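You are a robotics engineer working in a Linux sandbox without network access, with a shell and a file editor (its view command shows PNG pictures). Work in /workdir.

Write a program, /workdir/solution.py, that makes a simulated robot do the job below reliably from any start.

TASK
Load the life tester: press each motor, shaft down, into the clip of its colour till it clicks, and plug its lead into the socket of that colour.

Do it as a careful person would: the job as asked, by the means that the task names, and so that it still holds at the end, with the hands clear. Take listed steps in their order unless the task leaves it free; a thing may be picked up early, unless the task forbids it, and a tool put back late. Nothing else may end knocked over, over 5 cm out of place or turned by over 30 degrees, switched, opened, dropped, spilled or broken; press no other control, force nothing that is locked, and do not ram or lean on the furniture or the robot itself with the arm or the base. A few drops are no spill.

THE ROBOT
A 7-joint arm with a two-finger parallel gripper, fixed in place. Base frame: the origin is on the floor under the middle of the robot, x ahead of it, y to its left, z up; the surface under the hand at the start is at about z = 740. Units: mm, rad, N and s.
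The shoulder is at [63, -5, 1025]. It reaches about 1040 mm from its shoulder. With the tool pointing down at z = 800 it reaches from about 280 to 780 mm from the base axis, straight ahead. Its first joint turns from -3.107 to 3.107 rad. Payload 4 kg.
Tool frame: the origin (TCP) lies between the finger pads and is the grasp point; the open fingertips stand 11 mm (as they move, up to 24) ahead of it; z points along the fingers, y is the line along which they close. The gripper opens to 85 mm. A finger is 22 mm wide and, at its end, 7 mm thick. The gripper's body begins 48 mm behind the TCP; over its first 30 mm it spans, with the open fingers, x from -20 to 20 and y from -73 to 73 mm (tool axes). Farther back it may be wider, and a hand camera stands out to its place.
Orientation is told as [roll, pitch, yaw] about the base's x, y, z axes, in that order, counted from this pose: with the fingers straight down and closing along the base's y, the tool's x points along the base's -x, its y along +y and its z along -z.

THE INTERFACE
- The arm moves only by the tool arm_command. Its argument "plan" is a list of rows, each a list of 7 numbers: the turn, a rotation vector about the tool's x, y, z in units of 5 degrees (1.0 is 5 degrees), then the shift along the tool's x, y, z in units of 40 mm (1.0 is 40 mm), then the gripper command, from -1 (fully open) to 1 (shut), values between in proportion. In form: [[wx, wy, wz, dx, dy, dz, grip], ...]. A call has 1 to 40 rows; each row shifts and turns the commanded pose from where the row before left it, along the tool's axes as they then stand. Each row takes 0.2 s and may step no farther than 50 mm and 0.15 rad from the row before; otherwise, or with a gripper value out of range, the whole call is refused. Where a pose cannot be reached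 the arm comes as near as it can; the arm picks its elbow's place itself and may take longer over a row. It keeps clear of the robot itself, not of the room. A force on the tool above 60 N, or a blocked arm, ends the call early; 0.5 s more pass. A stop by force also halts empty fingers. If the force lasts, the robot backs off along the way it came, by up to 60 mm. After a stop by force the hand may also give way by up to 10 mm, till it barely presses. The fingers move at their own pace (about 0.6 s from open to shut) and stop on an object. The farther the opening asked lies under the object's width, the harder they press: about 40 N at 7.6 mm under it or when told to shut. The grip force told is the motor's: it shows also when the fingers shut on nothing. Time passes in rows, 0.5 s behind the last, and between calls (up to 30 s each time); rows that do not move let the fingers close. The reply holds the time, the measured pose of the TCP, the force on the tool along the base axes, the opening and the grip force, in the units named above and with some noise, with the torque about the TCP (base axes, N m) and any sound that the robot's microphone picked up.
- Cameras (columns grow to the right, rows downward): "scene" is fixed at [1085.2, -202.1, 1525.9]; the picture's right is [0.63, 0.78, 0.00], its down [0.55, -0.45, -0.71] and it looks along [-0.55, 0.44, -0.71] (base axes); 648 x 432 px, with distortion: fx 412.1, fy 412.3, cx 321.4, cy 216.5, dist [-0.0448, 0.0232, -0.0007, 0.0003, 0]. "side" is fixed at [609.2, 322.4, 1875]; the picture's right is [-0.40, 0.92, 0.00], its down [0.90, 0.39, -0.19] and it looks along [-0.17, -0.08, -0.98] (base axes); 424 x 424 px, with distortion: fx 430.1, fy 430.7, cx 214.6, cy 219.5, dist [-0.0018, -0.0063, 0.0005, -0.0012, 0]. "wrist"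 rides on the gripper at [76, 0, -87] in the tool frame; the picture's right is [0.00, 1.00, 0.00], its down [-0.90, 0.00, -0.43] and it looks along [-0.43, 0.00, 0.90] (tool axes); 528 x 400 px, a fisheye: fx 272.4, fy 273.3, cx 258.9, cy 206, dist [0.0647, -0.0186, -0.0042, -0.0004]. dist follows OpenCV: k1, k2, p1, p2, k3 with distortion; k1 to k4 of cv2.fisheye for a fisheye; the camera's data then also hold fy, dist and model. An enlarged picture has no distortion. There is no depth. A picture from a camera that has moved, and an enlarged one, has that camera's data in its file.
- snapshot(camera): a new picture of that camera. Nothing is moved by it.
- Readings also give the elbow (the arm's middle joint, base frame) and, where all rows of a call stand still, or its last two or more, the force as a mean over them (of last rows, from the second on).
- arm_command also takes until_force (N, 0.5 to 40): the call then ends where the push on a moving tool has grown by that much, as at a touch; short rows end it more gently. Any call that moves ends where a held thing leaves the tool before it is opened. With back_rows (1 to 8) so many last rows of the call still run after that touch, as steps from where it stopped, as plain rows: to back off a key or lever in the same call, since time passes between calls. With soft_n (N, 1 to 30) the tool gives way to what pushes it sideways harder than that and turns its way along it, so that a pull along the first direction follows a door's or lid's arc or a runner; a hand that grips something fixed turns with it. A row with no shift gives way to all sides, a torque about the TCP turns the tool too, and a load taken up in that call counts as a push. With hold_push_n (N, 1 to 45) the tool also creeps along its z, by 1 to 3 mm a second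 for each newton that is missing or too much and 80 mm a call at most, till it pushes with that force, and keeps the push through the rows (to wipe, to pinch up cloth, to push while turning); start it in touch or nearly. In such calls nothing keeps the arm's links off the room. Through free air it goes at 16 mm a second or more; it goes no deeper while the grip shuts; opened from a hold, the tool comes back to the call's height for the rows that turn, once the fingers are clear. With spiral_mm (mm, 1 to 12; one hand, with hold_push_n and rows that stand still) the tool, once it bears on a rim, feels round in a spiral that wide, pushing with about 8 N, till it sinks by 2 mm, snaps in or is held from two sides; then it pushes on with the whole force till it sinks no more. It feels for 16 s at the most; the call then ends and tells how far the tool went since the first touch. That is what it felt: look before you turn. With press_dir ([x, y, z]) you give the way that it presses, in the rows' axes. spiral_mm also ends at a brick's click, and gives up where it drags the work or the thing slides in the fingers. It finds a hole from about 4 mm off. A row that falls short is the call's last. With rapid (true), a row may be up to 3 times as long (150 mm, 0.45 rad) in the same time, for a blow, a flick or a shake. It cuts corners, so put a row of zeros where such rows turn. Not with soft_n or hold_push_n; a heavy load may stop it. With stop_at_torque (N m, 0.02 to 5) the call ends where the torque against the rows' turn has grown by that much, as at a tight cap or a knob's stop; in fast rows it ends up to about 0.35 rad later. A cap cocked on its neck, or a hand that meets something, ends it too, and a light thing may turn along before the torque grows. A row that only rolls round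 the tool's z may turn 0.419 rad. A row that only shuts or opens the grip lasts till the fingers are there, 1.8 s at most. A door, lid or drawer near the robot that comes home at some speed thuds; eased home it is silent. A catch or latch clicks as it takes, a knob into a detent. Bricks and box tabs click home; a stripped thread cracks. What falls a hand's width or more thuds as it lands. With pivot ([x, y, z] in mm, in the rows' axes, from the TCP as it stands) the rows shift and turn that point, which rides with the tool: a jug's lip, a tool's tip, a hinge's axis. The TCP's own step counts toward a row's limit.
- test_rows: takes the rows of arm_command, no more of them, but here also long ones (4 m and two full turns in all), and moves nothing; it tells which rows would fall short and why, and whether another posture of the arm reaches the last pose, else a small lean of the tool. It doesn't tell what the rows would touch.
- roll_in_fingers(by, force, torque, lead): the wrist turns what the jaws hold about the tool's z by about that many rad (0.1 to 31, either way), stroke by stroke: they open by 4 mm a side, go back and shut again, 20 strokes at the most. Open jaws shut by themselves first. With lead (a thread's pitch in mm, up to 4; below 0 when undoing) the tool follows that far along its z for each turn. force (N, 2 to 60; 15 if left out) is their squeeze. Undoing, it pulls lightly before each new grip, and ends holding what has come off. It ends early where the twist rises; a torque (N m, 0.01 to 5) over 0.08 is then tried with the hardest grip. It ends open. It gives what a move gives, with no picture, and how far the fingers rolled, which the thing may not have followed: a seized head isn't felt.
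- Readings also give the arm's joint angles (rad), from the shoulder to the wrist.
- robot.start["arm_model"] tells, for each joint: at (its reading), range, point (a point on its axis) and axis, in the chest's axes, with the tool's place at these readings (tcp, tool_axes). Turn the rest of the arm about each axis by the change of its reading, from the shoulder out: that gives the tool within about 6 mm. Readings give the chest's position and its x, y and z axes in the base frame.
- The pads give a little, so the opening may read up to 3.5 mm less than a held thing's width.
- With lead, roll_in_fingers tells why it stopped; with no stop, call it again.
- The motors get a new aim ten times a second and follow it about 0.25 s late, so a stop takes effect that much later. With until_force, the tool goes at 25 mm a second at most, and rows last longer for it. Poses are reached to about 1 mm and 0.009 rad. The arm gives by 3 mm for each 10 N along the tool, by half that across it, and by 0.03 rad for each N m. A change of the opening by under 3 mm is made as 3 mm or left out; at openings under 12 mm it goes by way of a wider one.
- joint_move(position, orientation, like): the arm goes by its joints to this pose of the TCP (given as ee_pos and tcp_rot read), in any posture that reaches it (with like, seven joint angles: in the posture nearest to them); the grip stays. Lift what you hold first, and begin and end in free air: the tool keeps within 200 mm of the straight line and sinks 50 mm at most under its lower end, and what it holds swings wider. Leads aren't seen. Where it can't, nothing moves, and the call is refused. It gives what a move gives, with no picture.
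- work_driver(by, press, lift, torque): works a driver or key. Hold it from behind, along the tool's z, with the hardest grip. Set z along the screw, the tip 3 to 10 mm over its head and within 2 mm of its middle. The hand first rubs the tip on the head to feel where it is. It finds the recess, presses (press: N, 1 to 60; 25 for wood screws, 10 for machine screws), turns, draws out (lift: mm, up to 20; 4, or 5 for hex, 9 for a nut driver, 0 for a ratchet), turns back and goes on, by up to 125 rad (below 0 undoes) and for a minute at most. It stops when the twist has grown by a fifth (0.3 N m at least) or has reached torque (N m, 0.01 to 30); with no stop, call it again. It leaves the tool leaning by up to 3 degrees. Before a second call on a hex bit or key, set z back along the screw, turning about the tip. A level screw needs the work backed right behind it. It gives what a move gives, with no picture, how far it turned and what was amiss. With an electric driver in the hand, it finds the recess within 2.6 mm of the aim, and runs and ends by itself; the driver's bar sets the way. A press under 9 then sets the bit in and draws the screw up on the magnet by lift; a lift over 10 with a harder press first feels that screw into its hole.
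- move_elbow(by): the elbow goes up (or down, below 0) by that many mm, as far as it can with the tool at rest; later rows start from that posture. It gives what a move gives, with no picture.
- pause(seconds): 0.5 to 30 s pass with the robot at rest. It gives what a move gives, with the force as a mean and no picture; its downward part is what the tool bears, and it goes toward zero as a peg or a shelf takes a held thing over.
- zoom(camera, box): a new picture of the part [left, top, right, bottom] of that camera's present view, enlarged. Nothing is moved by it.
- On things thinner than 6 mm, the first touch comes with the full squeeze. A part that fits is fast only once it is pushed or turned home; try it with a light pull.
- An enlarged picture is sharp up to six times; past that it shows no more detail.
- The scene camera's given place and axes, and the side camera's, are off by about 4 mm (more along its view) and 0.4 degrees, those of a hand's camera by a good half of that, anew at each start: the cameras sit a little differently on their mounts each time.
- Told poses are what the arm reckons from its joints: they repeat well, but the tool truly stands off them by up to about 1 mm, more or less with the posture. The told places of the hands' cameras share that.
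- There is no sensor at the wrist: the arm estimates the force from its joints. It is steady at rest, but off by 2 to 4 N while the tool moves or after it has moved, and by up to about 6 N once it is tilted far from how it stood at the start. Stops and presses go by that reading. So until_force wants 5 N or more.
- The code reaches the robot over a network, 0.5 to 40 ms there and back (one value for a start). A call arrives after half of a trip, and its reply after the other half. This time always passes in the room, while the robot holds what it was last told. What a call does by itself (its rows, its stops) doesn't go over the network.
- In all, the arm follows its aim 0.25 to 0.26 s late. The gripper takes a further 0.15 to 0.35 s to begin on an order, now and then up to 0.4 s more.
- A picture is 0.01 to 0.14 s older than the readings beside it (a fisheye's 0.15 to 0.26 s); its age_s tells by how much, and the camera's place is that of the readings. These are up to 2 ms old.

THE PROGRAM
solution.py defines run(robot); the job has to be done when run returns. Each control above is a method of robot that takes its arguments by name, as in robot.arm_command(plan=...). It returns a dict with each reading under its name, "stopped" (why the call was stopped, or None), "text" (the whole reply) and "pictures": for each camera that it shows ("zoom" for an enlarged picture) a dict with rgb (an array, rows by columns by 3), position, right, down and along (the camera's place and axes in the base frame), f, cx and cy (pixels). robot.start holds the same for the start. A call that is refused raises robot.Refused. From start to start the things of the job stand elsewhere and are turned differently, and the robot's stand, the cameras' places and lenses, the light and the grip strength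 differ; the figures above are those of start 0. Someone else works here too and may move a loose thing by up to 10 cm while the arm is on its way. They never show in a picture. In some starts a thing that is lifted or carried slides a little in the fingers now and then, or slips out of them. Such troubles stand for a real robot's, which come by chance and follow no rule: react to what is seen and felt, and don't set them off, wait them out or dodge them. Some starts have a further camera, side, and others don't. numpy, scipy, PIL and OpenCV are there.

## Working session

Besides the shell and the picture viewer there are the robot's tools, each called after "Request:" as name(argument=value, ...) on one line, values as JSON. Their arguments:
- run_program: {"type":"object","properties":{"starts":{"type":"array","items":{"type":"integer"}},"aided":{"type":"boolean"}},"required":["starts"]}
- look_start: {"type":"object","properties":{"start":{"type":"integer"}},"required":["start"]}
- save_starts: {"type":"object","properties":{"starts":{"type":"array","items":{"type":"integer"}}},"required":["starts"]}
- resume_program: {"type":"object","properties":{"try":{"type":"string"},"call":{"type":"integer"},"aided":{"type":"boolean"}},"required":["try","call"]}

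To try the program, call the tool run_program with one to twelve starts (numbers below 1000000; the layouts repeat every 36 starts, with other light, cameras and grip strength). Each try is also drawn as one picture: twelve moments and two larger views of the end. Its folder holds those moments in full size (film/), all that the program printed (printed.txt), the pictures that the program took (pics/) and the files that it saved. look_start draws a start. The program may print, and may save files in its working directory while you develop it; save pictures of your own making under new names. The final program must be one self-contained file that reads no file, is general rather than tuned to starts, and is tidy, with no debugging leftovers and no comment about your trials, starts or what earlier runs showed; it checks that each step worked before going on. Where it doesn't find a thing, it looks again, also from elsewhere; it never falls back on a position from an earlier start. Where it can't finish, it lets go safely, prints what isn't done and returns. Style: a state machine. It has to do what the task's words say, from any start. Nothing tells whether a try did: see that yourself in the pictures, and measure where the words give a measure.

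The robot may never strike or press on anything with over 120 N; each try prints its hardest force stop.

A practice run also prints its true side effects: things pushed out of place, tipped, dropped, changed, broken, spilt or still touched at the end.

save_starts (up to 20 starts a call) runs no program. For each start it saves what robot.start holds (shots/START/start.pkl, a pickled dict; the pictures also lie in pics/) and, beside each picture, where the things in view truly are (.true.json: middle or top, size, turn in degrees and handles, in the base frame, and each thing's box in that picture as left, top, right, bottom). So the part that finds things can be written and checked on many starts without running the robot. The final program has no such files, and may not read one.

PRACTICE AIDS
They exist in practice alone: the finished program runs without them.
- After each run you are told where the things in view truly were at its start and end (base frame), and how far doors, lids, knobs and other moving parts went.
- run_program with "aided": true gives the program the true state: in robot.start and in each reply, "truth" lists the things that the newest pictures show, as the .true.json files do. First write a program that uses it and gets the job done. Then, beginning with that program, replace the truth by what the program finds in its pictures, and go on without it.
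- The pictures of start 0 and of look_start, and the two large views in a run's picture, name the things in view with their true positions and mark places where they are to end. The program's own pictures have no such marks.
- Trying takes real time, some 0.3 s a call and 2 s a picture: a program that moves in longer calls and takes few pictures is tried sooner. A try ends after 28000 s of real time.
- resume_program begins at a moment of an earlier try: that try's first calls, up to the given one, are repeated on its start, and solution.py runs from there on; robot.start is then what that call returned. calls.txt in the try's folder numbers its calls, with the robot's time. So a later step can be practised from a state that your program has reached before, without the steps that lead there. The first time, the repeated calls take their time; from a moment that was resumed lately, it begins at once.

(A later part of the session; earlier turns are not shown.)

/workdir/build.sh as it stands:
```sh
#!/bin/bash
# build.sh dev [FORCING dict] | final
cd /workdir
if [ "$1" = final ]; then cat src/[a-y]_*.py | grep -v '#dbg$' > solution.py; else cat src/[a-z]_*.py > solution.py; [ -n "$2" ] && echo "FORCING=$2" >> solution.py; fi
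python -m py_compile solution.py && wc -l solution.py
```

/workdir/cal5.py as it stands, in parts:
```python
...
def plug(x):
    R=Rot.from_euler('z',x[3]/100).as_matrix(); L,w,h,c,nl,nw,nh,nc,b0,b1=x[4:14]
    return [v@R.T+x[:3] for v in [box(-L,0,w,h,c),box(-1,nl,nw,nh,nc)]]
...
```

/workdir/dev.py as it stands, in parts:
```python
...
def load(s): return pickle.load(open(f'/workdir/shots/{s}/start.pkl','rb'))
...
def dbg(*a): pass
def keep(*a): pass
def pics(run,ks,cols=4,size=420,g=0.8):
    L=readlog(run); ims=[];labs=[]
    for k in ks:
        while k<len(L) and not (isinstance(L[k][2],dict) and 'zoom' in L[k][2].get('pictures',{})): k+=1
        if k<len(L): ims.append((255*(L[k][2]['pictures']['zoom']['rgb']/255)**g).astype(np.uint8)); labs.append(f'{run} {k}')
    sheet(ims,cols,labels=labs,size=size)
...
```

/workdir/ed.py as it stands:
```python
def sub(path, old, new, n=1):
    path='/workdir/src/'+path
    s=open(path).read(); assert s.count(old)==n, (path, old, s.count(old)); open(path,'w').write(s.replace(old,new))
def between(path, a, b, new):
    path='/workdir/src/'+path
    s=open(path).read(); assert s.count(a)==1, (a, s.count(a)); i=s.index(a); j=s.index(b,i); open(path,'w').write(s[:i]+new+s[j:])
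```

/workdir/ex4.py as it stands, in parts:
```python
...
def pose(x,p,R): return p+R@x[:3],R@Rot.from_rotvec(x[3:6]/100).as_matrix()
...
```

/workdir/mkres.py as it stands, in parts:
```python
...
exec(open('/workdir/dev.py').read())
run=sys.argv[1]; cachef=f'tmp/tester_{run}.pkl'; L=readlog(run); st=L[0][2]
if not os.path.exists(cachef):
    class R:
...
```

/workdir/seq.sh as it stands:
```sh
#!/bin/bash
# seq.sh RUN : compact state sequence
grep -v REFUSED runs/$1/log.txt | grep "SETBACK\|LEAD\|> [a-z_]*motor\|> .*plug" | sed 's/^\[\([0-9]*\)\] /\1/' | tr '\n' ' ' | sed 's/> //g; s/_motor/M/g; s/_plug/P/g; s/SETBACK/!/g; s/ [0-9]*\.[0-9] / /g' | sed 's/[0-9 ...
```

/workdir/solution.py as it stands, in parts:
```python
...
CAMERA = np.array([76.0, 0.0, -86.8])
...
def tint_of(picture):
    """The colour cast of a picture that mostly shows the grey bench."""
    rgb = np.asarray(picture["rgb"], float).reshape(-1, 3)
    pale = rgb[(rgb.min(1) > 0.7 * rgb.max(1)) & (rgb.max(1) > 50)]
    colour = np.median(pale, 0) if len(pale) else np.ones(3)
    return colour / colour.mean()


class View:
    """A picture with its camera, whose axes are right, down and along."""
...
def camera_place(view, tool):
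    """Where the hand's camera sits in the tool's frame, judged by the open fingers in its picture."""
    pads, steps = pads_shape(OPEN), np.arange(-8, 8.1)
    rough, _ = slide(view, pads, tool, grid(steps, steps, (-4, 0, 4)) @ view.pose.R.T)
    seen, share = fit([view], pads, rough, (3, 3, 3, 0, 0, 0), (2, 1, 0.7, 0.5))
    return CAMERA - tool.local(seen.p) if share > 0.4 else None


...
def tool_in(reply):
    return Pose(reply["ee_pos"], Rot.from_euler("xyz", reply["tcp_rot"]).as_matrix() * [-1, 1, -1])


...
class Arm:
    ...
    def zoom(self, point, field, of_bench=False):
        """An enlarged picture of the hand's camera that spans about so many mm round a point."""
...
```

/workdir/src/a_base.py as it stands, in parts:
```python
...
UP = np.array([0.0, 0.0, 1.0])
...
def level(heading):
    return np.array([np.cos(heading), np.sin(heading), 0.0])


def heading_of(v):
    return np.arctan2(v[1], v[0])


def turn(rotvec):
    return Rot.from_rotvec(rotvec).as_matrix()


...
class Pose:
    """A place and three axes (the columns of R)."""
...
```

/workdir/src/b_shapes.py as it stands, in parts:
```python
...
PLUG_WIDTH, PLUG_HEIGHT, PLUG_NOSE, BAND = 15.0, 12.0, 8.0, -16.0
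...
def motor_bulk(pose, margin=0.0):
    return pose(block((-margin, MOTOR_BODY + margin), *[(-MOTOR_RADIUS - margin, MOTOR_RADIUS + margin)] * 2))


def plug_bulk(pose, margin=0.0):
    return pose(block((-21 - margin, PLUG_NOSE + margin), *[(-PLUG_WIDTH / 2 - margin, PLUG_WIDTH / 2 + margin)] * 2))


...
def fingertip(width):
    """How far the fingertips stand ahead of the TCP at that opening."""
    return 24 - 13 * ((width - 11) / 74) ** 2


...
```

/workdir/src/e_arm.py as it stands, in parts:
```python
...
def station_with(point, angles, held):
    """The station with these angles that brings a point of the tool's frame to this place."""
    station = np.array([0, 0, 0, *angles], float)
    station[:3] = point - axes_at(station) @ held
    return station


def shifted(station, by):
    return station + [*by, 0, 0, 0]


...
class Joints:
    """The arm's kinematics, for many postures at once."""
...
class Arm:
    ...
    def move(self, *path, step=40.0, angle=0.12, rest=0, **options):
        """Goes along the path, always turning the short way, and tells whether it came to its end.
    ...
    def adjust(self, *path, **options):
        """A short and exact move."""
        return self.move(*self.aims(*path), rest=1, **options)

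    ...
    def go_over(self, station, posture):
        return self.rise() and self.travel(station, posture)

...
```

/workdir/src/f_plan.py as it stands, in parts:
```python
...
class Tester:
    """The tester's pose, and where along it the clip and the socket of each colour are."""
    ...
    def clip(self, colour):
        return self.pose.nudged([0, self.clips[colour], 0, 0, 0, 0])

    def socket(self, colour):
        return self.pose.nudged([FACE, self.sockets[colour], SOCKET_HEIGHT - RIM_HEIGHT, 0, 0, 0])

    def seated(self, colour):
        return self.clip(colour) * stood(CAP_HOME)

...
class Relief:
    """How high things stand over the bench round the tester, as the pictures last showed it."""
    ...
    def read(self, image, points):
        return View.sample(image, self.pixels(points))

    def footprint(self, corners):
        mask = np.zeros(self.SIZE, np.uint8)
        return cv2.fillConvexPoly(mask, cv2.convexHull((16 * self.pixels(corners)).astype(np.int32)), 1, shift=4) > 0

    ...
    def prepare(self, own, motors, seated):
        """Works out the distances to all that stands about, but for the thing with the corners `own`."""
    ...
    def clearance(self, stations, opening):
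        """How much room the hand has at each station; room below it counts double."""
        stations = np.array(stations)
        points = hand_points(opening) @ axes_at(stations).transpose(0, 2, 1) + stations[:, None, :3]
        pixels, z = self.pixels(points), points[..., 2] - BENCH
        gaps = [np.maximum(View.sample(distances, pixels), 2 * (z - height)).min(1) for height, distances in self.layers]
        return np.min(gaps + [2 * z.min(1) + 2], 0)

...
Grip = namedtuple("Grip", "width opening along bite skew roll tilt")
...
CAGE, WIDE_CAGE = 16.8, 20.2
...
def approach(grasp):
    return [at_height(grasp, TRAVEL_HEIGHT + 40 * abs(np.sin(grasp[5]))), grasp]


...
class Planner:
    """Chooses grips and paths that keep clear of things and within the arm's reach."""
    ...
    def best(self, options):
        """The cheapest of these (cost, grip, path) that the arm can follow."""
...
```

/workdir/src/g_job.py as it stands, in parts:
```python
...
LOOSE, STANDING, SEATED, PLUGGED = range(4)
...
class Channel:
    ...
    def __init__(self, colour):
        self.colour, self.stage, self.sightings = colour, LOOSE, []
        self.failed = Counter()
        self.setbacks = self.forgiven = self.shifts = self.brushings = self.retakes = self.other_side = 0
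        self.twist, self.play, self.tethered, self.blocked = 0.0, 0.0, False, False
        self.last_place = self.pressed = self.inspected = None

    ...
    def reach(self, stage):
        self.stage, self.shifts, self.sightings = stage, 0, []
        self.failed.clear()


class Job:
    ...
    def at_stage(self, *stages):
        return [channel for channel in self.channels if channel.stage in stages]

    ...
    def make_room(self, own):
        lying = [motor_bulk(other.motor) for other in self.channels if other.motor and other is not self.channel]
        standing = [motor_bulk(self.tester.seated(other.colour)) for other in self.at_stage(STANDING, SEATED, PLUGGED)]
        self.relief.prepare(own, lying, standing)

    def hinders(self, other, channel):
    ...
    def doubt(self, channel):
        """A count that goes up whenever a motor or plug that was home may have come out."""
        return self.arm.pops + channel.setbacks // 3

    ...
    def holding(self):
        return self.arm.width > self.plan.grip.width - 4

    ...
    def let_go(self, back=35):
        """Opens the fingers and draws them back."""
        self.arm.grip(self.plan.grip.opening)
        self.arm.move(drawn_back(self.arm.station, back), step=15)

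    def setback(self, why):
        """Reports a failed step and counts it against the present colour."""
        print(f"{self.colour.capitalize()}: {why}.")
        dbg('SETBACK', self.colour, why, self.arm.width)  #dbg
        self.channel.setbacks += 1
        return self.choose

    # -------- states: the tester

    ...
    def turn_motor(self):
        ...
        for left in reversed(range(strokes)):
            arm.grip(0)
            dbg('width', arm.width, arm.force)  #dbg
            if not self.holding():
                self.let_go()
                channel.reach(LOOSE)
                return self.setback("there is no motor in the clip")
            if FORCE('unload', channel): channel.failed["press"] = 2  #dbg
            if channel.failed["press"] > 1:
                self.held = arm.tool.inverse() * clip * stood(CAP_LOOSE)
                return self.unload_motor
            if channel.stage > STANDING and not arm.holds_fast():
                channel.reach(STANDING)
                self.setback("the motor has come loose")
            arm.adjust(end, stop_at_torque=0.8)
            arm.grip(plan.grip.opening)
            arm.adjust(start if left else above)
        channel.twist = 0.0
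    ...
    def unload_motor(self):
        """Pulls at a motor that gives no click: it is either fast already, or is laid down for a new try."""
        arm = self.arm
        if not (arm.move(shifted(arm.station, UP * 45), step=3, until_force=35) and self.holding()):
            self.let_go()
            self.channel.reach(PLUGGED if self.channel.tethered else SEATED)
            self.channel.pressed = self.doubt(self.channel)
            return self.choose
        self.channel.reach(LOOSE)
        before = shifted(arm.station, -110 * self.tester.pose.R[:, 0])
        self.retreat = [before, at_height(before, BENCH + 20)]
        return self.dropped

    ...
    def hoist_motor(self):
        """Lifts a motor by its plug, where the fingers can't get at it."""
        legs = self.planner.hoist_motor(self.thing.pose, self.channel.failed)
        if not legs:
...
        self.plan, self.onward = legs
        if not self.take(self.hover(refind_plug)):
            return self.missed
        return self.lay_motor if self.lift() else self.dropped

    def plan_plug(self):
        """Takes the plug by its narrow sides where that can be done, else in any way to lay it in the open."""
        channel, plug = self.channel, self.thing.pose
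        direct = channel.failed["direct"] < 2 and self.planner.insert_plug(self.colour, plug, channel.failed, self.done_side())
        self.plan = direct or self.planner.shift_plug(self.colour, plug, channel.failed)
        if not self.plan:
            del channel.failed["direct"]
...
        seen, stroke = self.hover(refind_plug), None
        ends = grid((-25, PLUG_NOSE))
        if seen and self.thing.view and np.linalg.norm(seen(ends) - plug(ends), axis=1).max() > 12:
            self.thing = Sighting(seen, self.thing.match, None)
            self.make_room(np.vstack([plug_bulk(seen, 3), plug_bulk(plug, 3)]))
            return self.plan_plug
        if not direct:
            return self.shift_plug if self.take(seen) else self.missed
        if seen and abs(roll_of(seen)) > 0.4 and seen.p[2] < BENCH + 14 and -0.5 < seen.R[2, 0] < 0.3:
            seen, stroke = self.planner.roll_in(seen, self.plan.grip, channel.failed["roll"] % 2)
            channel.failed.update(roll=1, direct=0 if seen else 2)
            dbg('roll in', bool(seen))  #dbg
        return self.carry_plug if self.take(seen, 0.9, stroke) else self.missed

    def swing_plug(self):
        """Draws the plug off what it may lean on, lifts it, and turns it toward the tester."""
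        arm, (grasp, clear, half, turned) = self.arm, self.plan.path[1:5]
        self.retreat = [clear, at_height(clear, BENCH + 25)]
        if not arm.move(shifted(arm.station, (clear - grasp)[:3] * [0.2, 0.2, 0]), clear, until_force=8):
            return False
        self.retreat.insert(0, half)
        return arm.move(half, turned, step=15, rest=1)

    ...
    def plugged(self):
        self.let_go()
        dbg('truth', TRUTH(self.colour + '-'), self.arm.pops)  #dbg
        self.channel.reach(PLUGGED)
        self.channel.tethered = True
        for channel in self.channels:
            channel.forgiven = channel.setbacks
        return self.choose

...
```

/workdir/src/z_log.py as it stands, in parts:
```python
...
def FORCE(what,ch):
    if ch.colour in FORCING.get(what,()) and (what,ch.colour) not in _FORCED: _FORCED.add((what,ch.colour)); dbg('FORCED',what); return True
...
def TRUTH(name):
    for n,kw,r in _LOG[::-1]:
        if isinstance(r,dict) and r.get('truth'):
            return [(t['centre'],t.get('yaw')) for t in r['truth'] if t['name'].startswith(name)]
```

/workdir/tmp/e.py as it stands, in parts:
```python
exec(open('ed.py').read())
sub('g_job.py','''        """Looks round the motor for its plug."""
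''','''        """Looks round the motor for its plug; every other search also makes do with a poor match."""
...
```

View /workdir/tmp/a.png

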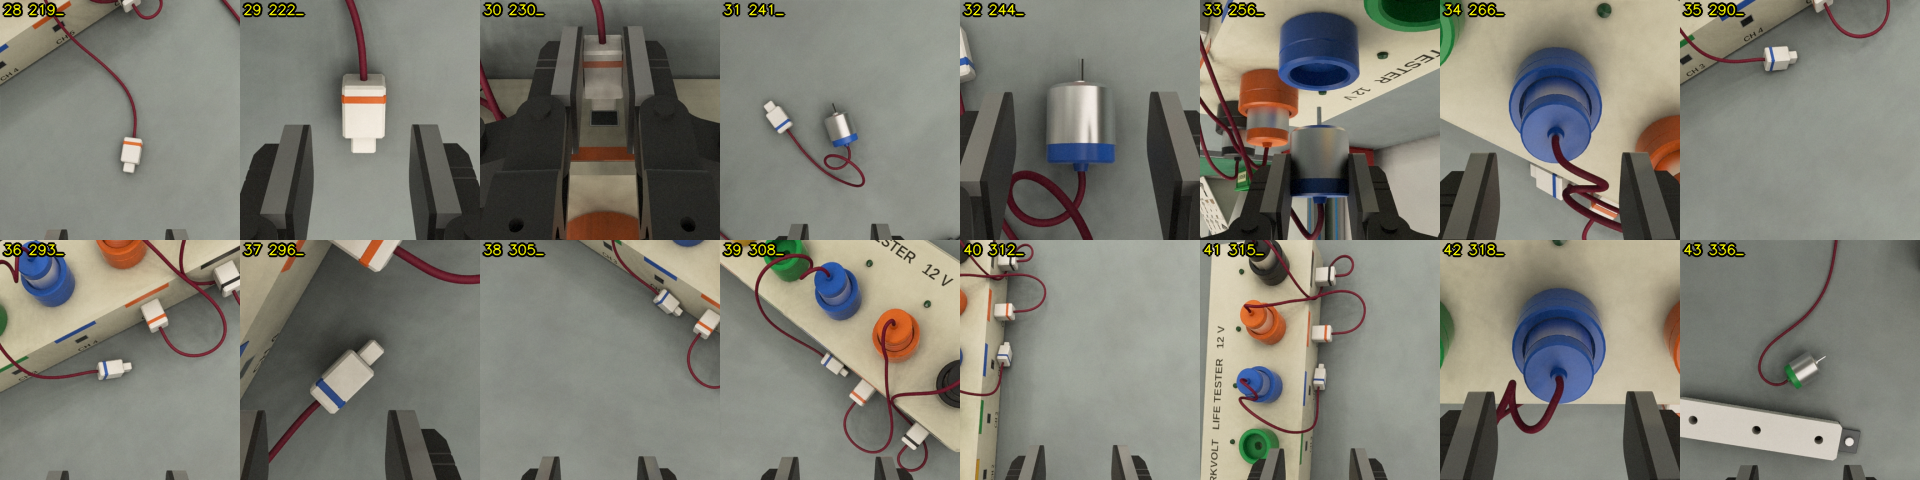

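```bash
cd /workdir && python - <<'E'
exec(open('ed.py').read())
s=open('src/f_plan.py').read()
s+='''
    def drag_plug(self, plug, failed):
        """Sets the shut fingertips on a plug, and draws them toward where there is most room."""
        ways = np.array([level(self.tester.pose.heading + by) for by in np.arange(12) * np.pi / 6])
        way = ways[self.relief.room(plug([-8, 0, 0]) + ways[:, None] * [[15], [30], [45]]).clip(max=40).sum(1).argmax()]
        options = []
        for along, off, side in product((-6, -11, -16), (0, 4, 7, 9, 11), (0, np.pi)):
            grip, tip = Grip(0, 0, along, off, side, 0, 0), plug([along, 0, 0]) + off * way + UP * PLUG_WIDTH / 2
            touch = station_with(tip, (heading_of(way) + side, 0, 0), [0, 0, fingertip(0)])
            path = [*approach(touch), shifted(touch, 40 * way)]
            room = self.relief.clearance(path[1:], 0).min()
            if room > 1:
                options.append((0.1 * off + 0.05 * abs(along + 11) + 0.3 * max(5 - room, 0) + failed[grip[2:]], grip, path))
        return self.best(options)
'''
open('src/f_plan.py','w').write(s)
sub('g_job.py','''        if not legs:
            return self.setback("there is no way to take the motor")
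''','''        if not legs:
            return self.drag_plug
''')
sub('g_job.py','''        if not self.plan:
            del channel.failed["direct"]
            return self.setback("there is no way to take the plug")
''','''        if FORCE('drag', channel): self.plan = None  #dbg
        if not self.plan:
            del channel.failed["direct"]
            return self.drag_plug
''')
sub('g_job.py','''    def swing_plug(self):''','''    def drag_plug(self):
        """Drags a plug that leaves the fingers no room into the open, under their shut tips."""
        arm, failed = self.arm, self.channel.failed
        self.plan = plan = self.planner.drag_plug(self.thing.pose, failed)
        if not (plan and arm.go_over(plan.path[0], plan.posture)):
            return self.setback("there is no way to take the plug")
        touch, end = plan.path[1:]
        failed[plan.grip[2:]] += 1
        arm.grip(0)
        arm.move(shifted(touch, UP * 40), rest=1)
        arm.adjust(shifted(touch, -5 * UP), step=3, until_force=7)
        dbg('drag', np.array(plan.grip[2:5]), arm.tool.p - touch[:3], arm.force, TRUTH(self.colour + '-'))  #dbg
        if arm.tool.p[2] < touch[2] + 5:
            arm.move(shifted(arm.station, (end - touch)[:3]), step=4, hold_push_n=7)
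            arm.aim = arm.tool
        dbg('dragged', arm.tool.p - touch[:3], arm.force, TRUTH(self.colour + '-'))  #dbg
        arm.move(shifted(arm.station, UP * 30))
        arm.grip(CAGE)
        return self.setback("the plug had to be dragged clear")

    def swing_plug(self):''')
sub('g_job.py','self.brushings = self.retakes =','self.stuck = self.brushings = self.retakes =')
sub('g_job.py','''        self.channel.setbacks += 1
        return self.choose
''','''        self.channel.setbacks += 1
        self.channel.stuck += self.channel.stage == SEATED
        return self.choose
''')
sub('g_job.py','''            if channel.failed["press"] > 1:
''','''            if FORCE('stuck', channel) if channel.stage == SEATED else 0: channel.stuck = 9  #dbg
            if channel.failed["press"] > 1 or channel.stuck > 8:
''')
sub('g_job.py','''        """Pulls at a motor that gives no click: it is either fast already, or is laid down for a new try."""
        arm = self.arm
        if not (arm.move(shifted(arm.station, UP * 45), step=3, until_force=35) and self.holding()):
            self.let_go()
            self.channel.reach(PLUGGED if self.channel.tethered else SEATED)
            self.channel.pressed = self.doubt(self.channel)
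            return self.choose
        self.channel.reach(LOOSE)
''','''        """Pulls at a motor that gives no click, or whose plug can't be had: unless it is fast, it is laid down for a new try."""
        arm, channel, pops = self.arm, self.channel, self.arm.pops
        drawn = arm.move(shifted(arm.station, UP * 45), step=3, until_force=40) and self.holding()
        arm.pops, channel.stuck = max(pops, arm.pops - drawn), 0
        if not drawn:
            self.let_go()
            channel.reach(PLUGGED if channel.tethered else SEATED)
            channel.pressed = self.doubt(channel) if arm.pops == pops else None
            return self.choose
        channel.reach(LOOSE)
''')
sub('g_job.py','''        self.channel.tethered = True
        for channel in self.channels:
            channel.forgiven = channel.setbacks
''','''        self.channel.tethered, self.channel.stuck = True, 0
        for channel in self.channels:
            channel.forgiven, channel.inspected = channel.setbacks, None
''')
E
python - <<'E'
exec(open('/workdir/dev.py').read())
import pickle
S=list(pickle.load(open('/workdir/tmp/tester_039_start34.pkl','rb'))); print(S[0],S[4])
# offline planning test with the plug where it lay
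st=load(34); t=Tester(Pose(*S[:2]),S[2],S[3]); R=Relief(t); P=Planner(Joints(st),t,R)
for pl in (Pose([602,-277.5,747.5],turn(UP*-np.pi/2)@turn([np.pi/2,0,0])),Pose([601,-250,748],turn(UP*-np.pi/2))):
    R.heights[R.footprint(plug_bulk(t.socket('orange')))]=13
    R.prepare(plug_bulk(pl,3),[],[motor_bulk(t.seated(c)) for c in ('black','orange','blue')])
    p=P.drag_plug(pl,Counter()); print(p and (p.cost,p.grip,p.path[1:],R.clearance(p.path[1:],0)))
E
```

```text
[650.6151957538241, -199.51890594254982, 810.5] [73.3344761190985, -0.5074882615498382, -88.86823137841115]
None
(1.1, Grip(width=0, opening=0, along=-11, bite=11, skew=0, roll=0, tilt=0), [array([ 590.  , -239.02,  779.21,   -3.14,    0.  ,    0.  ]), array([ 550.  , -239.11,  779.21,   -3.14,    0.  ,    0.  ])], array([ 5.39, 33.  ]))
```

Request:
save_starts(starts=[1006])

```text
shots/1006: start.pkl, pics/000_scene.true.json, pics/000_wrist.true.json, pics/000_side.true.json
```

```bash
cd /workdir && python - <<'E'
exec(open('ed.py').read())
s=open('src/f_plan.py').read(); i=s.index('    def drag_plug(')
s=s[:i]+'''    def drag_plug(self, plug, failed):
        """Sets the shut fingertips on a plug, and draws them toward where there is most room."""
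        options = []
        for bearing, along, off, side in product(np.arange(12) * np.pi / 6, (-6, -12, -18), (0, 5, 9, 11), (0, np.pi)):
            grip, way = Grip(0, 0, along, off, bearing + side, 0, 0), level(self.tester.pose.heading + bearing)
            top = plug([along, 0, 0]) + UP * PLUG_WIDTH / 2
            touch = station_with(top + off * way, (heading_of(way) + side, 0, 0), [0, 0, fingertip(0)])
            path = [*approach(touch), shifted(touch, 40 * way)]
            room = self.relief.clearance(np.linspace(*path[1:], 3), 0).min()
            gain = self.relief.room(top + way * [[[20], [40]]]).clip(max=40).sum()
            if room > 1:
                cost = 0.1 * off + 0.05 * abs(along + 12) + 0.3 * max(5 - room, 0) - 0.1 * gain + failed[grip[2:]]
                options.append((cost, grip, path))
        return self.best(options)
'''
open('src/f_plan.py','w').write(s)
sub('g_job.py','''        self.relief.prepare(own, lying, standing)
''','''        plugs = [plug_bulk(self.tester.socket(other.colour)) for other in self.at_stage(PLUGGED) if other is not self.channel]
        self.relief.prepare(own, lying, standing + plugs)
''')
E
python - <<'E'
exec(open('/workdir/dev.py').read())
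import pickle
S=list(pickle.load(open('/workdir/tmp/tester_039_start34.pkl','rb')))
st=load(1006); t=Tester(Pose(*S[:2]),S[2],S[3]); R=Relief(t); P=Planner(Joints(st),t,R)
for pl in (Pose([602,-277.5,747.5],turn(UP*-np.pi/2)@turn([np.pi/2,0,0])),Pose([601,-250,748],turn(UP*-np.pi/2)),Pose([604,-250,748],turn(UP*-np.pi/2))):
    R.prepare(plug_bulk(pl,3),[],[motor_bulk(t.seated(c)) for c in ('black','orange','blue')]+[plug_bulk(t.socket('orange'))])
    t0=time.time(); p=P.drag_plug(pl,Counter()); print(p and (p.cost,p.grip[2:5],p.path[1:],R.clearance(p.path[1:],0)),time.time()-t0)
T=tool_in(st); S[4]=camera_place(View(st['pictures']['wrist'],T(CAMERA)),T).tolist(); print(S[4])
F=sorted(glob.glob('runs/044_start1006/pics/*zoom.png'))[:9]
S[5]=np.median([tint_of({'rgb':np.array(Image.open(f).convert('RGB'))}) for f in F],0).tolist(); print(S[5])
pickle.dump(tuple(S),open('tmp/tester_044_start1006.pkl','wb'))
E
sed -i "s/L=readlog(run); st=L\[0\]\[2\]/L=readlog(run) if os.path.exists(f'runs\/{run}\/log.pkl') else [(0,0,load(run.split('start')[1]))]; st=L[0][2]/" mkres.py
python mkres.py 044_start1006 blue 000233 "stop=lambda: job.channel.stage==PLUGGED or job.channel.setbacks>7
    for c in job.channels: c.pressed=0; c.tethered=c.stage==3
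    arm.rise(); job.look(job.tester.pose([-170,0,-60]),420,450); state=job.find_plug" && python -m py_compile solution.py; sed -n '255,266p' runs/044_start1006/calls.txt | tr '\n' ';'
```

```text
(np.float64(-4.616433334350586), (-18, 11, np.float64(3.141592653589793)), [array([ 591.  , -259.52,  778.71,   -3.14,    0.  ,    0.  ]), array([ 551.  , -259.61,  778.71,   -3.14,    0.  ,    0.  ])], array([ 4.49, 23.39])) 0.1428050994873047
(np.float32(-5.6351566), (-12, 11, np.float64(3.141592653589793)), [array([ 590.  , -238.02,  779.21,   -3.14,    0.  ,    0.  ]), array([ 550.  , -238.11,  779.21,   -3.14,    0.  ,    0.  ])], array([ 5.39, 33.  ])) 0.1363694667816162
(np.float64(-4.6051253318786625), (-12, 11, np.float64(3.141592653589793)), [array([ 593.  , -238.02,  779.21,   -3.14,    0.  ,    0.  ]), array([ 553.  , -238.11,  779.21,   -3.14,    0.  ,    0.  ])], array([ 2.52, 32.46])) 0.12964892387390137
[76.62742992979952, 0.5502015450523408, -87.5003692978331]
[1.0078740157480315, 1.0364963503649636, 0.9565217391304348]
255 567.9 s zoom;256 572.1 s arm_command;257 574.0 s arm_command;258 575.3 s arm_command;259 576.4 s arm_command;260 583.3 s arm_command;261 590.8 s joint_move;262 591.5 s arm_command;263 591.6 s zoom;264 596.4 s joint_move;265 597.1 s arm_command;266 597.1 s zoom;
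```

Request:
resume_program(try="044_start1006", call=272, aided=true)

```text
start 1006: the program ran to its end; ended at 948 s after 141 calls; force stops 0; side effects: none; picture: runs/046_start1006/film.png
truly, at the start (base frame, mm): motor lead middle [757.0, 131.0, 751.0]; red test motor middle [777.0, 135.0, 752.0], turned -18.0 degrees; red-banded plug middle [752.0, 146.0, 746.0], turned -96.0 degrees; motor lead middle [572.0, -437.0, 743.0]; yellow test motor middle [517.0, -448.0, 752.0], turned 12.0 degrees; yellow-banded plug middle [687.0, -439.0, 746.0], turned -113.0 degrees; motor lead middle [569.0, 88.0, 745.0]; green test motor middle [510.0, 76.0, 752.0], turned 41.0 degrees; green-banded plug middle [687.0, 69.0, 746.0], turned -93.0 degrees; motor lead middle [603.0, -560.0, 759.0]; blue test motor middle [627.0, -590.0, 752.0], turned -114.0 degrees; blue-banded plug middle [672.0, -552.0, 746.0], turned -98.0 degrees; motor lead middle [589.0, -14.0, 745.0]; orange test motor middle [573.0, -131.0, 752.0], turned -155.0 degrees; orange-banded plug middle [679.0, 53.0, 746.0], turned -91.0 degrees; motor lead middle [595.0, -431.0, 747.0]
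truly, at the end (base frame, mm): motor lead middle [757.0, 131.0, 751.0]; red test motor middle [777.0, 135.0, 752.0], turned -18.0 degrees; red-banded plug middle [752.0, 146.0, 746.0], turned -96.0 degrees; motor lead middle [572.0, -436.0, 743.0]; yellow test motor middle [517.0, -448.0, 752.0], turned 12.0 degrees; yellow-banded plug middle [686.0, -438.0, 746.0], turned -114.0 degrees; motor lead middle [603.0, -179.0, 809.0]; green test motor middle [650.0, -169.0, 810.0], turned 14.0 degrees; green-banded plug middle [603.0, -169.0, 767.0], turned -90.0 degrees; motor lead middle [613.0, -215.0, 795.0]; blue test motor middle [650.0, -231.0, 810.0], turned 27.0 degrees; blue-banded plug middle [573.0, -280.0, 748.0], turned 176.0 degrees; motor lead middle [597.0, -314.0, 788.0]; orange test motor middle [650.0, -293.0, 810.0], turned -19.0 degrees; orange-banded plug middle [603.0, -293.0, 767.0], turned -90.0 degrees; motor lead middle [608.0, -347.0, 792.0]
Blue: the plug had to be dragged clear.
Blue: the plug had to be dragged clear.
Blue: the plug had to be dragged clear.
calls 142 setbacks ['blue the plug had to be dragged clear 16.8', 'blue the plug had to be dragged clear 16.8', 'blue the plug had to be dragged clear 16.8']
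```

```bash
cd /workdir; grep "drag\|plug blue\|!.*reach" runs/046_start1006/log.txt | cut -c1-150 | head -24; python - <<'E'
exec(open('dev.py').read())
import re
T=open('runs/046_start1006/log.txt').read()
pics('046_start1006',[int(m[1]) for m in re.finditer(r'\[(\d+)\] plug blue',T)][:6],cols=6,size=300,g=0.75)
E
```

```text
[6] plug blue (array([-45.8, -25.4, -63.2]), 1.61, -1.47) 0.96
[9] plug blue (array([-46.5, -25.4, -63.5]), 1.61, -1.44) 0.96
[9] > drag_plug
[13] drag [-18.    9.    3.1] [ 0.3  0.2 -5.1] [1.7 0.1 1.3] [([603.0, -252.0, 748.0], -92.0)]
[14] dragged [-39.6  -0.3 -16.8] [0.2 0.  1.1] [([598.0, -256.0, 751.0], -176.0)]
[16] SETBACK blue the plug had to be dragged clear 16.8
[20] plug blue (array([-52.6, -31.2, -62.1]), 1.38, -0.82) 0.94
[23] plug blue (array([-53.5, -31.5, -62.5]), 1.38, -0.65) 0.93
[23] > drag_plug
[27] drag [-12.    9.    3.1] [ 0.2 -0.1  0.7] [ 0.8 -0.2  2.2] [([598.0, -255.0, 749.0], 170.0)]
[28] dragged [-37.6  -0.3 -18.2] [1.6 0.  4.1] [([597.0, -258.0, 750.0], 169.0)]
[30] SETBACK blue the plug had to be dragged clear 16.8
[34] plug blue (array([-54. , -35.6, -62.5]), 1.26, -0.48) 0.95
[37] plug blue (array([-54.5, -35.1, -62.6]), 1.27, -0.42) 0.96
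[37] > drag_plug
[41] drag [-12.    9.    6.3] [-0.3 -0.4 -4.8] [ 1.1 -1.   0.4] [([597.0, -258.0, 746.0], 161.0)]
[42] dragged [-36.7   0.3  -6. ] [ 5.  -0.6  6.6] [([564.0, -258.0, 746.0], 161.0)]
[44] SETBACK blue the plug had to be dragged clear 16.8
```

View /workdir/tmp/a.png

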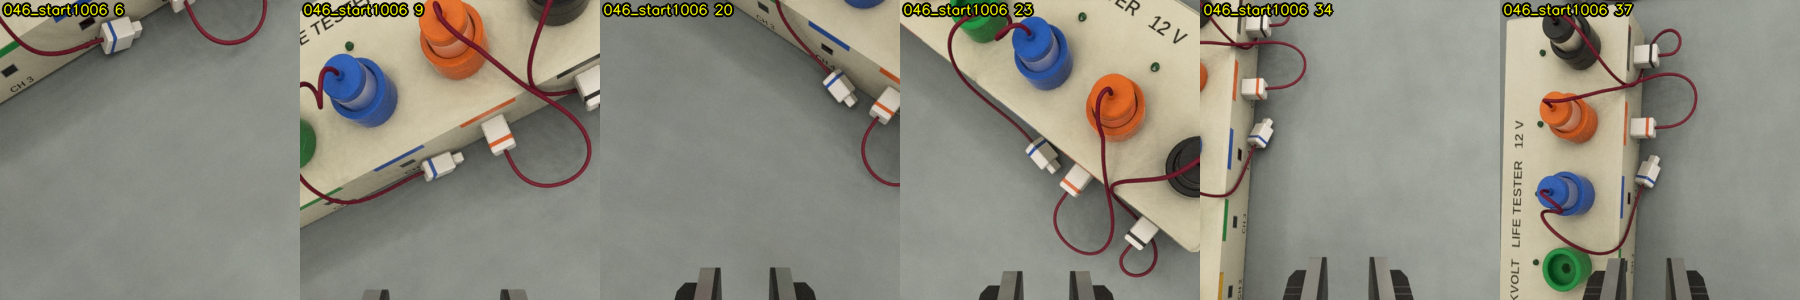

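```bash
cd /workdir && python - <<'E'
exec(open('ed.py').read())
sub('f_plan.py','(-6, -12, -18), (0, 5, 9, 11), (0, np.pi))','(-6, -12, -18), (0, 3, 5, 7, 9, 11), (0, np.pi))')
sub('f_plan.py','cost = 0.1 * off + 0.05 * abs(along + 12) + 0.3 * max(5 - room, 0) - 0.1 * gain + failed[grip[2:]]','cost = 0.2 * off + 0.05 * abs(along + 12) + 0.1 * max(5 - room, 0) - 0.1 * gain + 0.5 * failed[grip[2:]]')
sub('g_job.py','''        failed[plan.grip[2:]] += 1
        arm.grip(0)''','''        failed.update([plan.grip[2:], "drag"])
        arm.grip(0)''')
sub('g_job.py','shifted(touch, -5 * UP), step=3, until_force=7','shifted(touch, -8 * UP), step=3, until_force=7')
sub('g_job.py','''        return self.setback("the plug had to be dragged clear")''','''        return self.find_plug if failed["drag"] % 4 else self.setback("the plug doesn't come clear")''')
E
python mkres.py 044_start1006 blue 000233 "blue=job.channel; stop=lambda: blue.stage==PLUGGED or blue.setbacks>7
    for c in job.channels: c.pressed=0; c.tethered=c.stage==3
    arm.rise(); job.look(job.tester.pose([-170,0,-60]),420,450); state=job.find_plug" && python -m py_compile solution.py
```

```text
(no output)
```

Request:
resume_program(try="044_start1006", call=272, aided=true)

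```text
start 1006: the program ran to its end; ended at 1177 s after 225 calls; force stops 0; side effects: lt blue lead is still touched; picture: runs/047_start1006/film.png
truly, at the start (base frame, mm): motor lead middle [757.0, 131.0, 751.0]; red test motor middle [777.0, 135.0, 752.0], turned -18.0 degrees; red-banded plug middle [752.0, 146.0, 746.0], turned -96.0 degrees; motor lead middle [572.0, -437.0, 743.0]; yellow test motor middle [517.0, -448.0, 752.0], turned 12.0 degrees; yellow-banded plug middle [687.0, -439.0, 746.0], turned -113.0 degrees; motor lead middle [569.0, 88.0, 745.0]; green test motor middle [510.0, 76.0, 752.0], turned 41.0 degrees; green-banded plug middle [687.0, 69.0, 746.0], turned -93.0 degrees; motor lead middle [603.0, -560.0, 759.0]; blue test motor middle [627.0, -590.0, 752.0], turned -114.0 degrees; blue-banded plug middle [672.0, -552.0, 746.0], turned -98.0 degrees; motor lead middle [589.0, -14.0, 745.0]; orange test motor middle [573.0, -131.0, 752.0], turned -155.0 degrees; orange-banded plug middle [679.0, 53.0, 746.0], turned -91.0 degrees; motor lead middle [595.0, -431.0, 747.0]
truly, at the end (base frame, mm): motor lead middle [757.0, 131.0, 751.0]; red test motor middle [777.0, 135.0, 752.0], turned -18.0 degrees; red-banded plug middle [752.0, 146.0, 746.0], turned -96.0 degrees; motor lead middle [572.0, -436.0, 743.0]; yellow test motor middle [517.0, -448.0, 752.0], turned 12.0 degrees; yellow-banded plug middle [686.0, -438.0, 746.0], turned -114.0 degrees; motor lead middle [610.0, -202.0, 790.0]; green test motor middle [650.0, -169.0, 810.0], turned 15.0 degrees; green-banded plug middle [603.0, -170.0, 767.0], turned -86.0 degrees; motor lead middle [612.0, -231.0, 807.0]; blue test motor middle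 [650.0, -231.0, 810.0], turned 26.0 degrees; blue-banded plug middle [603.0, -231.0, 767.0], turned 90.0 degrees; motor lead middle [597.0, -314.0, 788.0]; orange test motor middle [650.0, -293.0, 810.0], turned -19.0 degrees; orange-banded plug middle [603.0, -293.0, 767.0], turned -90.0 degrees; motor lead middle [608.0, -347.0, 792.0]
Blue: the grip didn't take.
Blue: the grip didn't take.
Blue: the grip didn't take.
Blue: the grip didn't take.
Blue: it had to be moved aside again.
calls 226 setbacks ["blue the grip didn't take 20.8", "blue the grip didn't take 21.2", "blue the grip didn't take 20.8", "blue the grip didn't take 27.2", 'blue it had to be moved aside again 33.1']
```

```bash
cd /workdir; d=$(ls -d runs/*_start1006 | tail -1); grep "drag\|plug blue\|SETBACK\|snap" $d/log.txt | cut -c1-130 | head -24
```

```text
[6] plug blue (array([-46.2, -25.3, -63.2]), 1.61, -1.47) 0.96
[9] plug blue (array([-46.5, -25.4, -63.4]), 1.61, -1.44) 0.96
[9] > drag_plug
[13] drag [-18.    7.    3.1] [ 0.2 -0.1 -6.6] [ 1.2 -0.2  2.4] [([603.0, -253.0, 747.0], 26.0)]
[14] dragged [-36.8  -0.6  -6.8] [2.6 0.2 7.3] [([568.0, -254.0, 748.0], 179.0)]
[20] plug blue (array([-80. , -32.2, -63.6]), 1.3, 1.57) 0.96
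[24] SETBACK blue the grip didn't take 20.8
[28] plug blue (array([-80.8, -31.5, -63.8]), 1.3, -1.56) 0.95
[34] SETBACK blue the grip didn't take 21.2
[38] plug blue (array([-81.5, -36.7, -63.5]), 1.22, -1.57) 0.89
[53] plug blue (array([-84.7,   0.6, -63.7]), 0.96, -1.57) 0.9
[57] SETBACK blue the grip didn't take 20.8
[143]   ! heard: snap | stopped in row 15: the force on the tool changed by as much as was asked; the commanded pose now lies on t
[168]   ! heard: snap | stopped in row 14: the force on the tool changed by as much as was asked; the commanded pose now lies on t
[174] plug blue (array([-67.5,  -1.2, -63.4]), 1.54, -1.57) 0.98
[177] plug blue (array([-68.2,  -1.6, -63.5]), 1.54, -1.55) 0.96
[183] SETBACK blue the grip didn't take 27.2
[187] plug blue (array([-70.6,  -5.3, -63.4]), 1.54, -1.55) 0.96
[198] SETBACK blue it had to be moved aside again 33.1
[202] plug blue (array([-149.9,   -2.4,  -62.6]), 0.69, -1.5) 0.92
[221]   ! heard: snap | stopped in row 3: it sank and bears again, or is held from two sides (=)
```

```bash
cd /workdir && awk -F'[][]' '($2>=20&&$2<=58)||($2>=177&&$2<=222)' runs/047_start1006/log.txt | grep -v "> choose\|> find_plug\|> missed\|plug blue\|> plan_plug" | cut -c1-105 | head -60
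```

```text
[20] plan blue 7 4.8 [21.  -5.   3.2  3.1  0.   0. ] turn 1.8 lean -0.0
[23] hover [0.8 0.3 0.9] 746.9 pitch 0.35 roll -1.57 0.95
[23] roll in False
[24] SETBACK blue the grip didn't take 20.8
[28] plan blue 6 1.5 [22.6  0.   3.   0.4  0.   0. ] turn -1.3 lean 0.4
[31] hover [ 1.1 -0.8 -0.6] 747.0 pitch 0.35 roll -1.56 0.72
[33] down [ 1.3 -0.7  3.5] [ 1.2 -1.1  6.2]
[34] SETBACK blue the grip didn't take 21.2
[38] plan blue 6 1.5 [28.6  0.   3.   3.5  0.   0. ] turn -1.2 lean -2.74
[41] hover [-0.6 -0.4  1.7] 746.8 pitch 0.3 roll 1.56 0.88
[43] down [-0.   0.2  0.1] [1.  0.3 1.2]
[44] width 12.0
[44] > shift_plug
[49] > moved_aside
[53] plan blue 7 3.2 [21.  -5.   3.2  3.1  0.  -0.2] turn -4.1 lean 0.0
[56] hover [-0.2  0.1 -1.7] 746.8 pitch 0.34 roll -1.57 0.9
[56] roll in False
[57] SETBACK blue the grip didn't take 20.8
[57] > turn_motor
[177] plan blue 6 2.9 [27.4  0.   3.   0.8  0.   0.4] turn -1.5 lean 0.8
[180] hover [-0.4 -0.2  0.8] 746.8 pitch 0.23 roll -1.56 0.93
[182] down [ 1.4 -0.2  3.9] [ 0.  -0.3  7. ]
[183] SETBACK blue the grip didn't take 27.2
[187] plan blue 6 2.5 [33.4  0.   3.   3.9  0.  -0.4] turn -1.5 lean -2.34
[190] hover [ 0.9 -0.3 -0.1] 747.2 pitch 0.18 roll 1.56 0.91
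[192] down [-0.1  0.5  0.1] [ 1.4 -1.7  2. ]
[193] width 12.3
[193] > shift_plug
[198] > moved_aside
[198] SETBACK blue it had to be moved aside again 33.1
[202] plan blue 7 1.9 [27.  -5.   3.2  3.1  0.  -0.4] turn -3.8 lean 0.0
[205] hover [-0.  -0.3 -1.4] 748.1 pitch 0.0 roll -1.52 0.72
[205] roll in True
[209] down [-0.1  1.4 -0.2] [0.6 0.5 0.2]
[210] width 15.2
[210] > carry_plug
[213] > insert_plug
[214] in_fingers [12.8  6.6] [18.2  9. ] [-3.3  0.2  1.6] -0.08
[214] reach -2.9
[214] insert socket [-1.3 -0.3 -0.3] 0.71 lead True
[214]   can [6.] [14.5]
[215] detour [36.  0.]
[216]   ! stopped in row 14: the force on the tool changed by as much as was asked; the commanded pose no
[220]   ! stopped in row 3: the force on the tool changed by as much as was asked; the commanded pose now
[220]   entered [-1.8  0.4  0.7] [ 0.3 -0.8  2.2]
[221]   ! heard: snap | stopped in row 3: it sank and bears again, or is held from two sides (=)
[222]   entered [ 5.1 -0.3  0.8] [ 0.4 -0.3  1.2]
```

```bash
cd /workdir && python - <<'E'
exec(open('ed.py').read())
sub('g_job.py','''            dbg('roll in', bool(seen))  #dbg
''','''            dbg('roll in', bool(seen))  #dbg
            if not seen:
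                return self.plan_plug
''')
E
python mkres.py 044_start1006 blue 000233 "blue=job.channel; stop=lambda: blue.stage==PLUGGED or blue.setbacks>4
    for c in job.channels: c.pressed=0; c.tethered=c.stage==3
    arm.rise(); job.survey(); blue.stuck=9; state=job.turn_motor" && python -m py_compile solution.py
```

```text
(no output)
```

Request:
resume_program(try="044_start1006", call=272, aided=true)

```text
start 1006: the program ran to its end; ended at 875 s after 113 calls; force stops 0; side effects: none; picture: runs/048_start1006/film.png
truly, at the start (base frame, mm): motor lead middle [757.0, 131.0, 751.0]; red test motor middle [777.0, 135.0, 752.0], turned -18.0 degrees; red-banded plug middle [752.0, 146.0, 746.0], turned -96.0 degrees; motor lead middle [572.0, -437.0, 743.0]; yellow test motor middle [517.0, -448.0, 752.0], turned 12.0 degrees; yellow-banded plug middle [687.0, -439.0, 746.0], turned -113.0 degrees; motor lead middle [569.0, 88.0, 745.0]; green test motor middle [510.0, 76.0, 752.0], turned 41.0 degrees; green-banded plug middle [687.0, 69.0, 746.0], turned -93.0 degrees; motor lead middle [603.0, -560.0, 759.0]; blue test motor middle [627.0, -590.0, 752.0], turned -114.0 degrees; blue-banded plug middle [672.0, -552.0, 746.0], turned -98.0 degrees; motor lead middle [589.0, -14.0, 745.0]; orange test motor middle [573.0, -131.0, 752.0], turned -155.0 degrees; orange-banded plug middle [679.0, 53.0, 746.0], turned -91.0 degrees; motor lead middle [595.0, -431.0, 747.0]
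truly, at the end (base frame, mm): motor lead middle [757.0, 131.0, 751.0]; red test motor middle [777.0, 135.0, 752.0], turned -18.0 degrees; red-banded plug middle [752.0, 146.0, 746.0], turned -96.0 degrees; motor lead middle [572.0, -436.0, 743.0]; yellow test motor middle [517.0, -448.0, 752.0], turned 12.0 degrees; yellow-banded plug middle [686.0, -438.0, 746.0], turned -114.0 degrees; motor lead middle [569.0, 88.0, 745.0]; green test motor middle [510.0, 76.0, 752.0], turned 41.0 degrees; green-banded plug middle [687.0, 69.0, 746.0], turned -93.0 degrees; motor lead middle [616.0, -249.0, 805.0]; blue test motor middle [650.0, -231.0, 810.0], turned -161.0 degrees; blue-banded plug middle [603.0, -231.0, 767.0], turned -90.0 degrees; motor lead middle [597.0, -314.0, 788.0]; orange test motor middle [650.0, -293.0, 810.0], turned -19.0 degrees; orange-banded plug middle [603.0, -293.0, 767.0], turned -90.0 degrees; motor lead middle [608.0, -347.0, 792.0]
Blue: the carry was given up.
calls 114 setbacks ['blue the carry was given up 36.4']
```

```bash
cd /workdir; d=$(ls -d runs/*_start1006 | tail -1); ./seq.sh $(basename $d) | cut -c1-700; grep "heard" $d/log.txt | cut -c1-30 | tr '\n' ';'
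```

```text
15turnM 21unloadM 27! blue the carry was given up 27findM 31planM 41layM 45findM OKM 91findP OKP 
[22]   ! heard: pop;[84]   ! heard: snap;[109]   ! heard: snap | stoppe;
```

```bash
cd /workdir && ./build.sh final && cp solution.py final_v2.py && rm -rf src_old10 && cp -r src src_old10 && grep -c "dbg\|FORCE\|keep(\|truth" solution.py
```

```text
1961 solution.py
0
```

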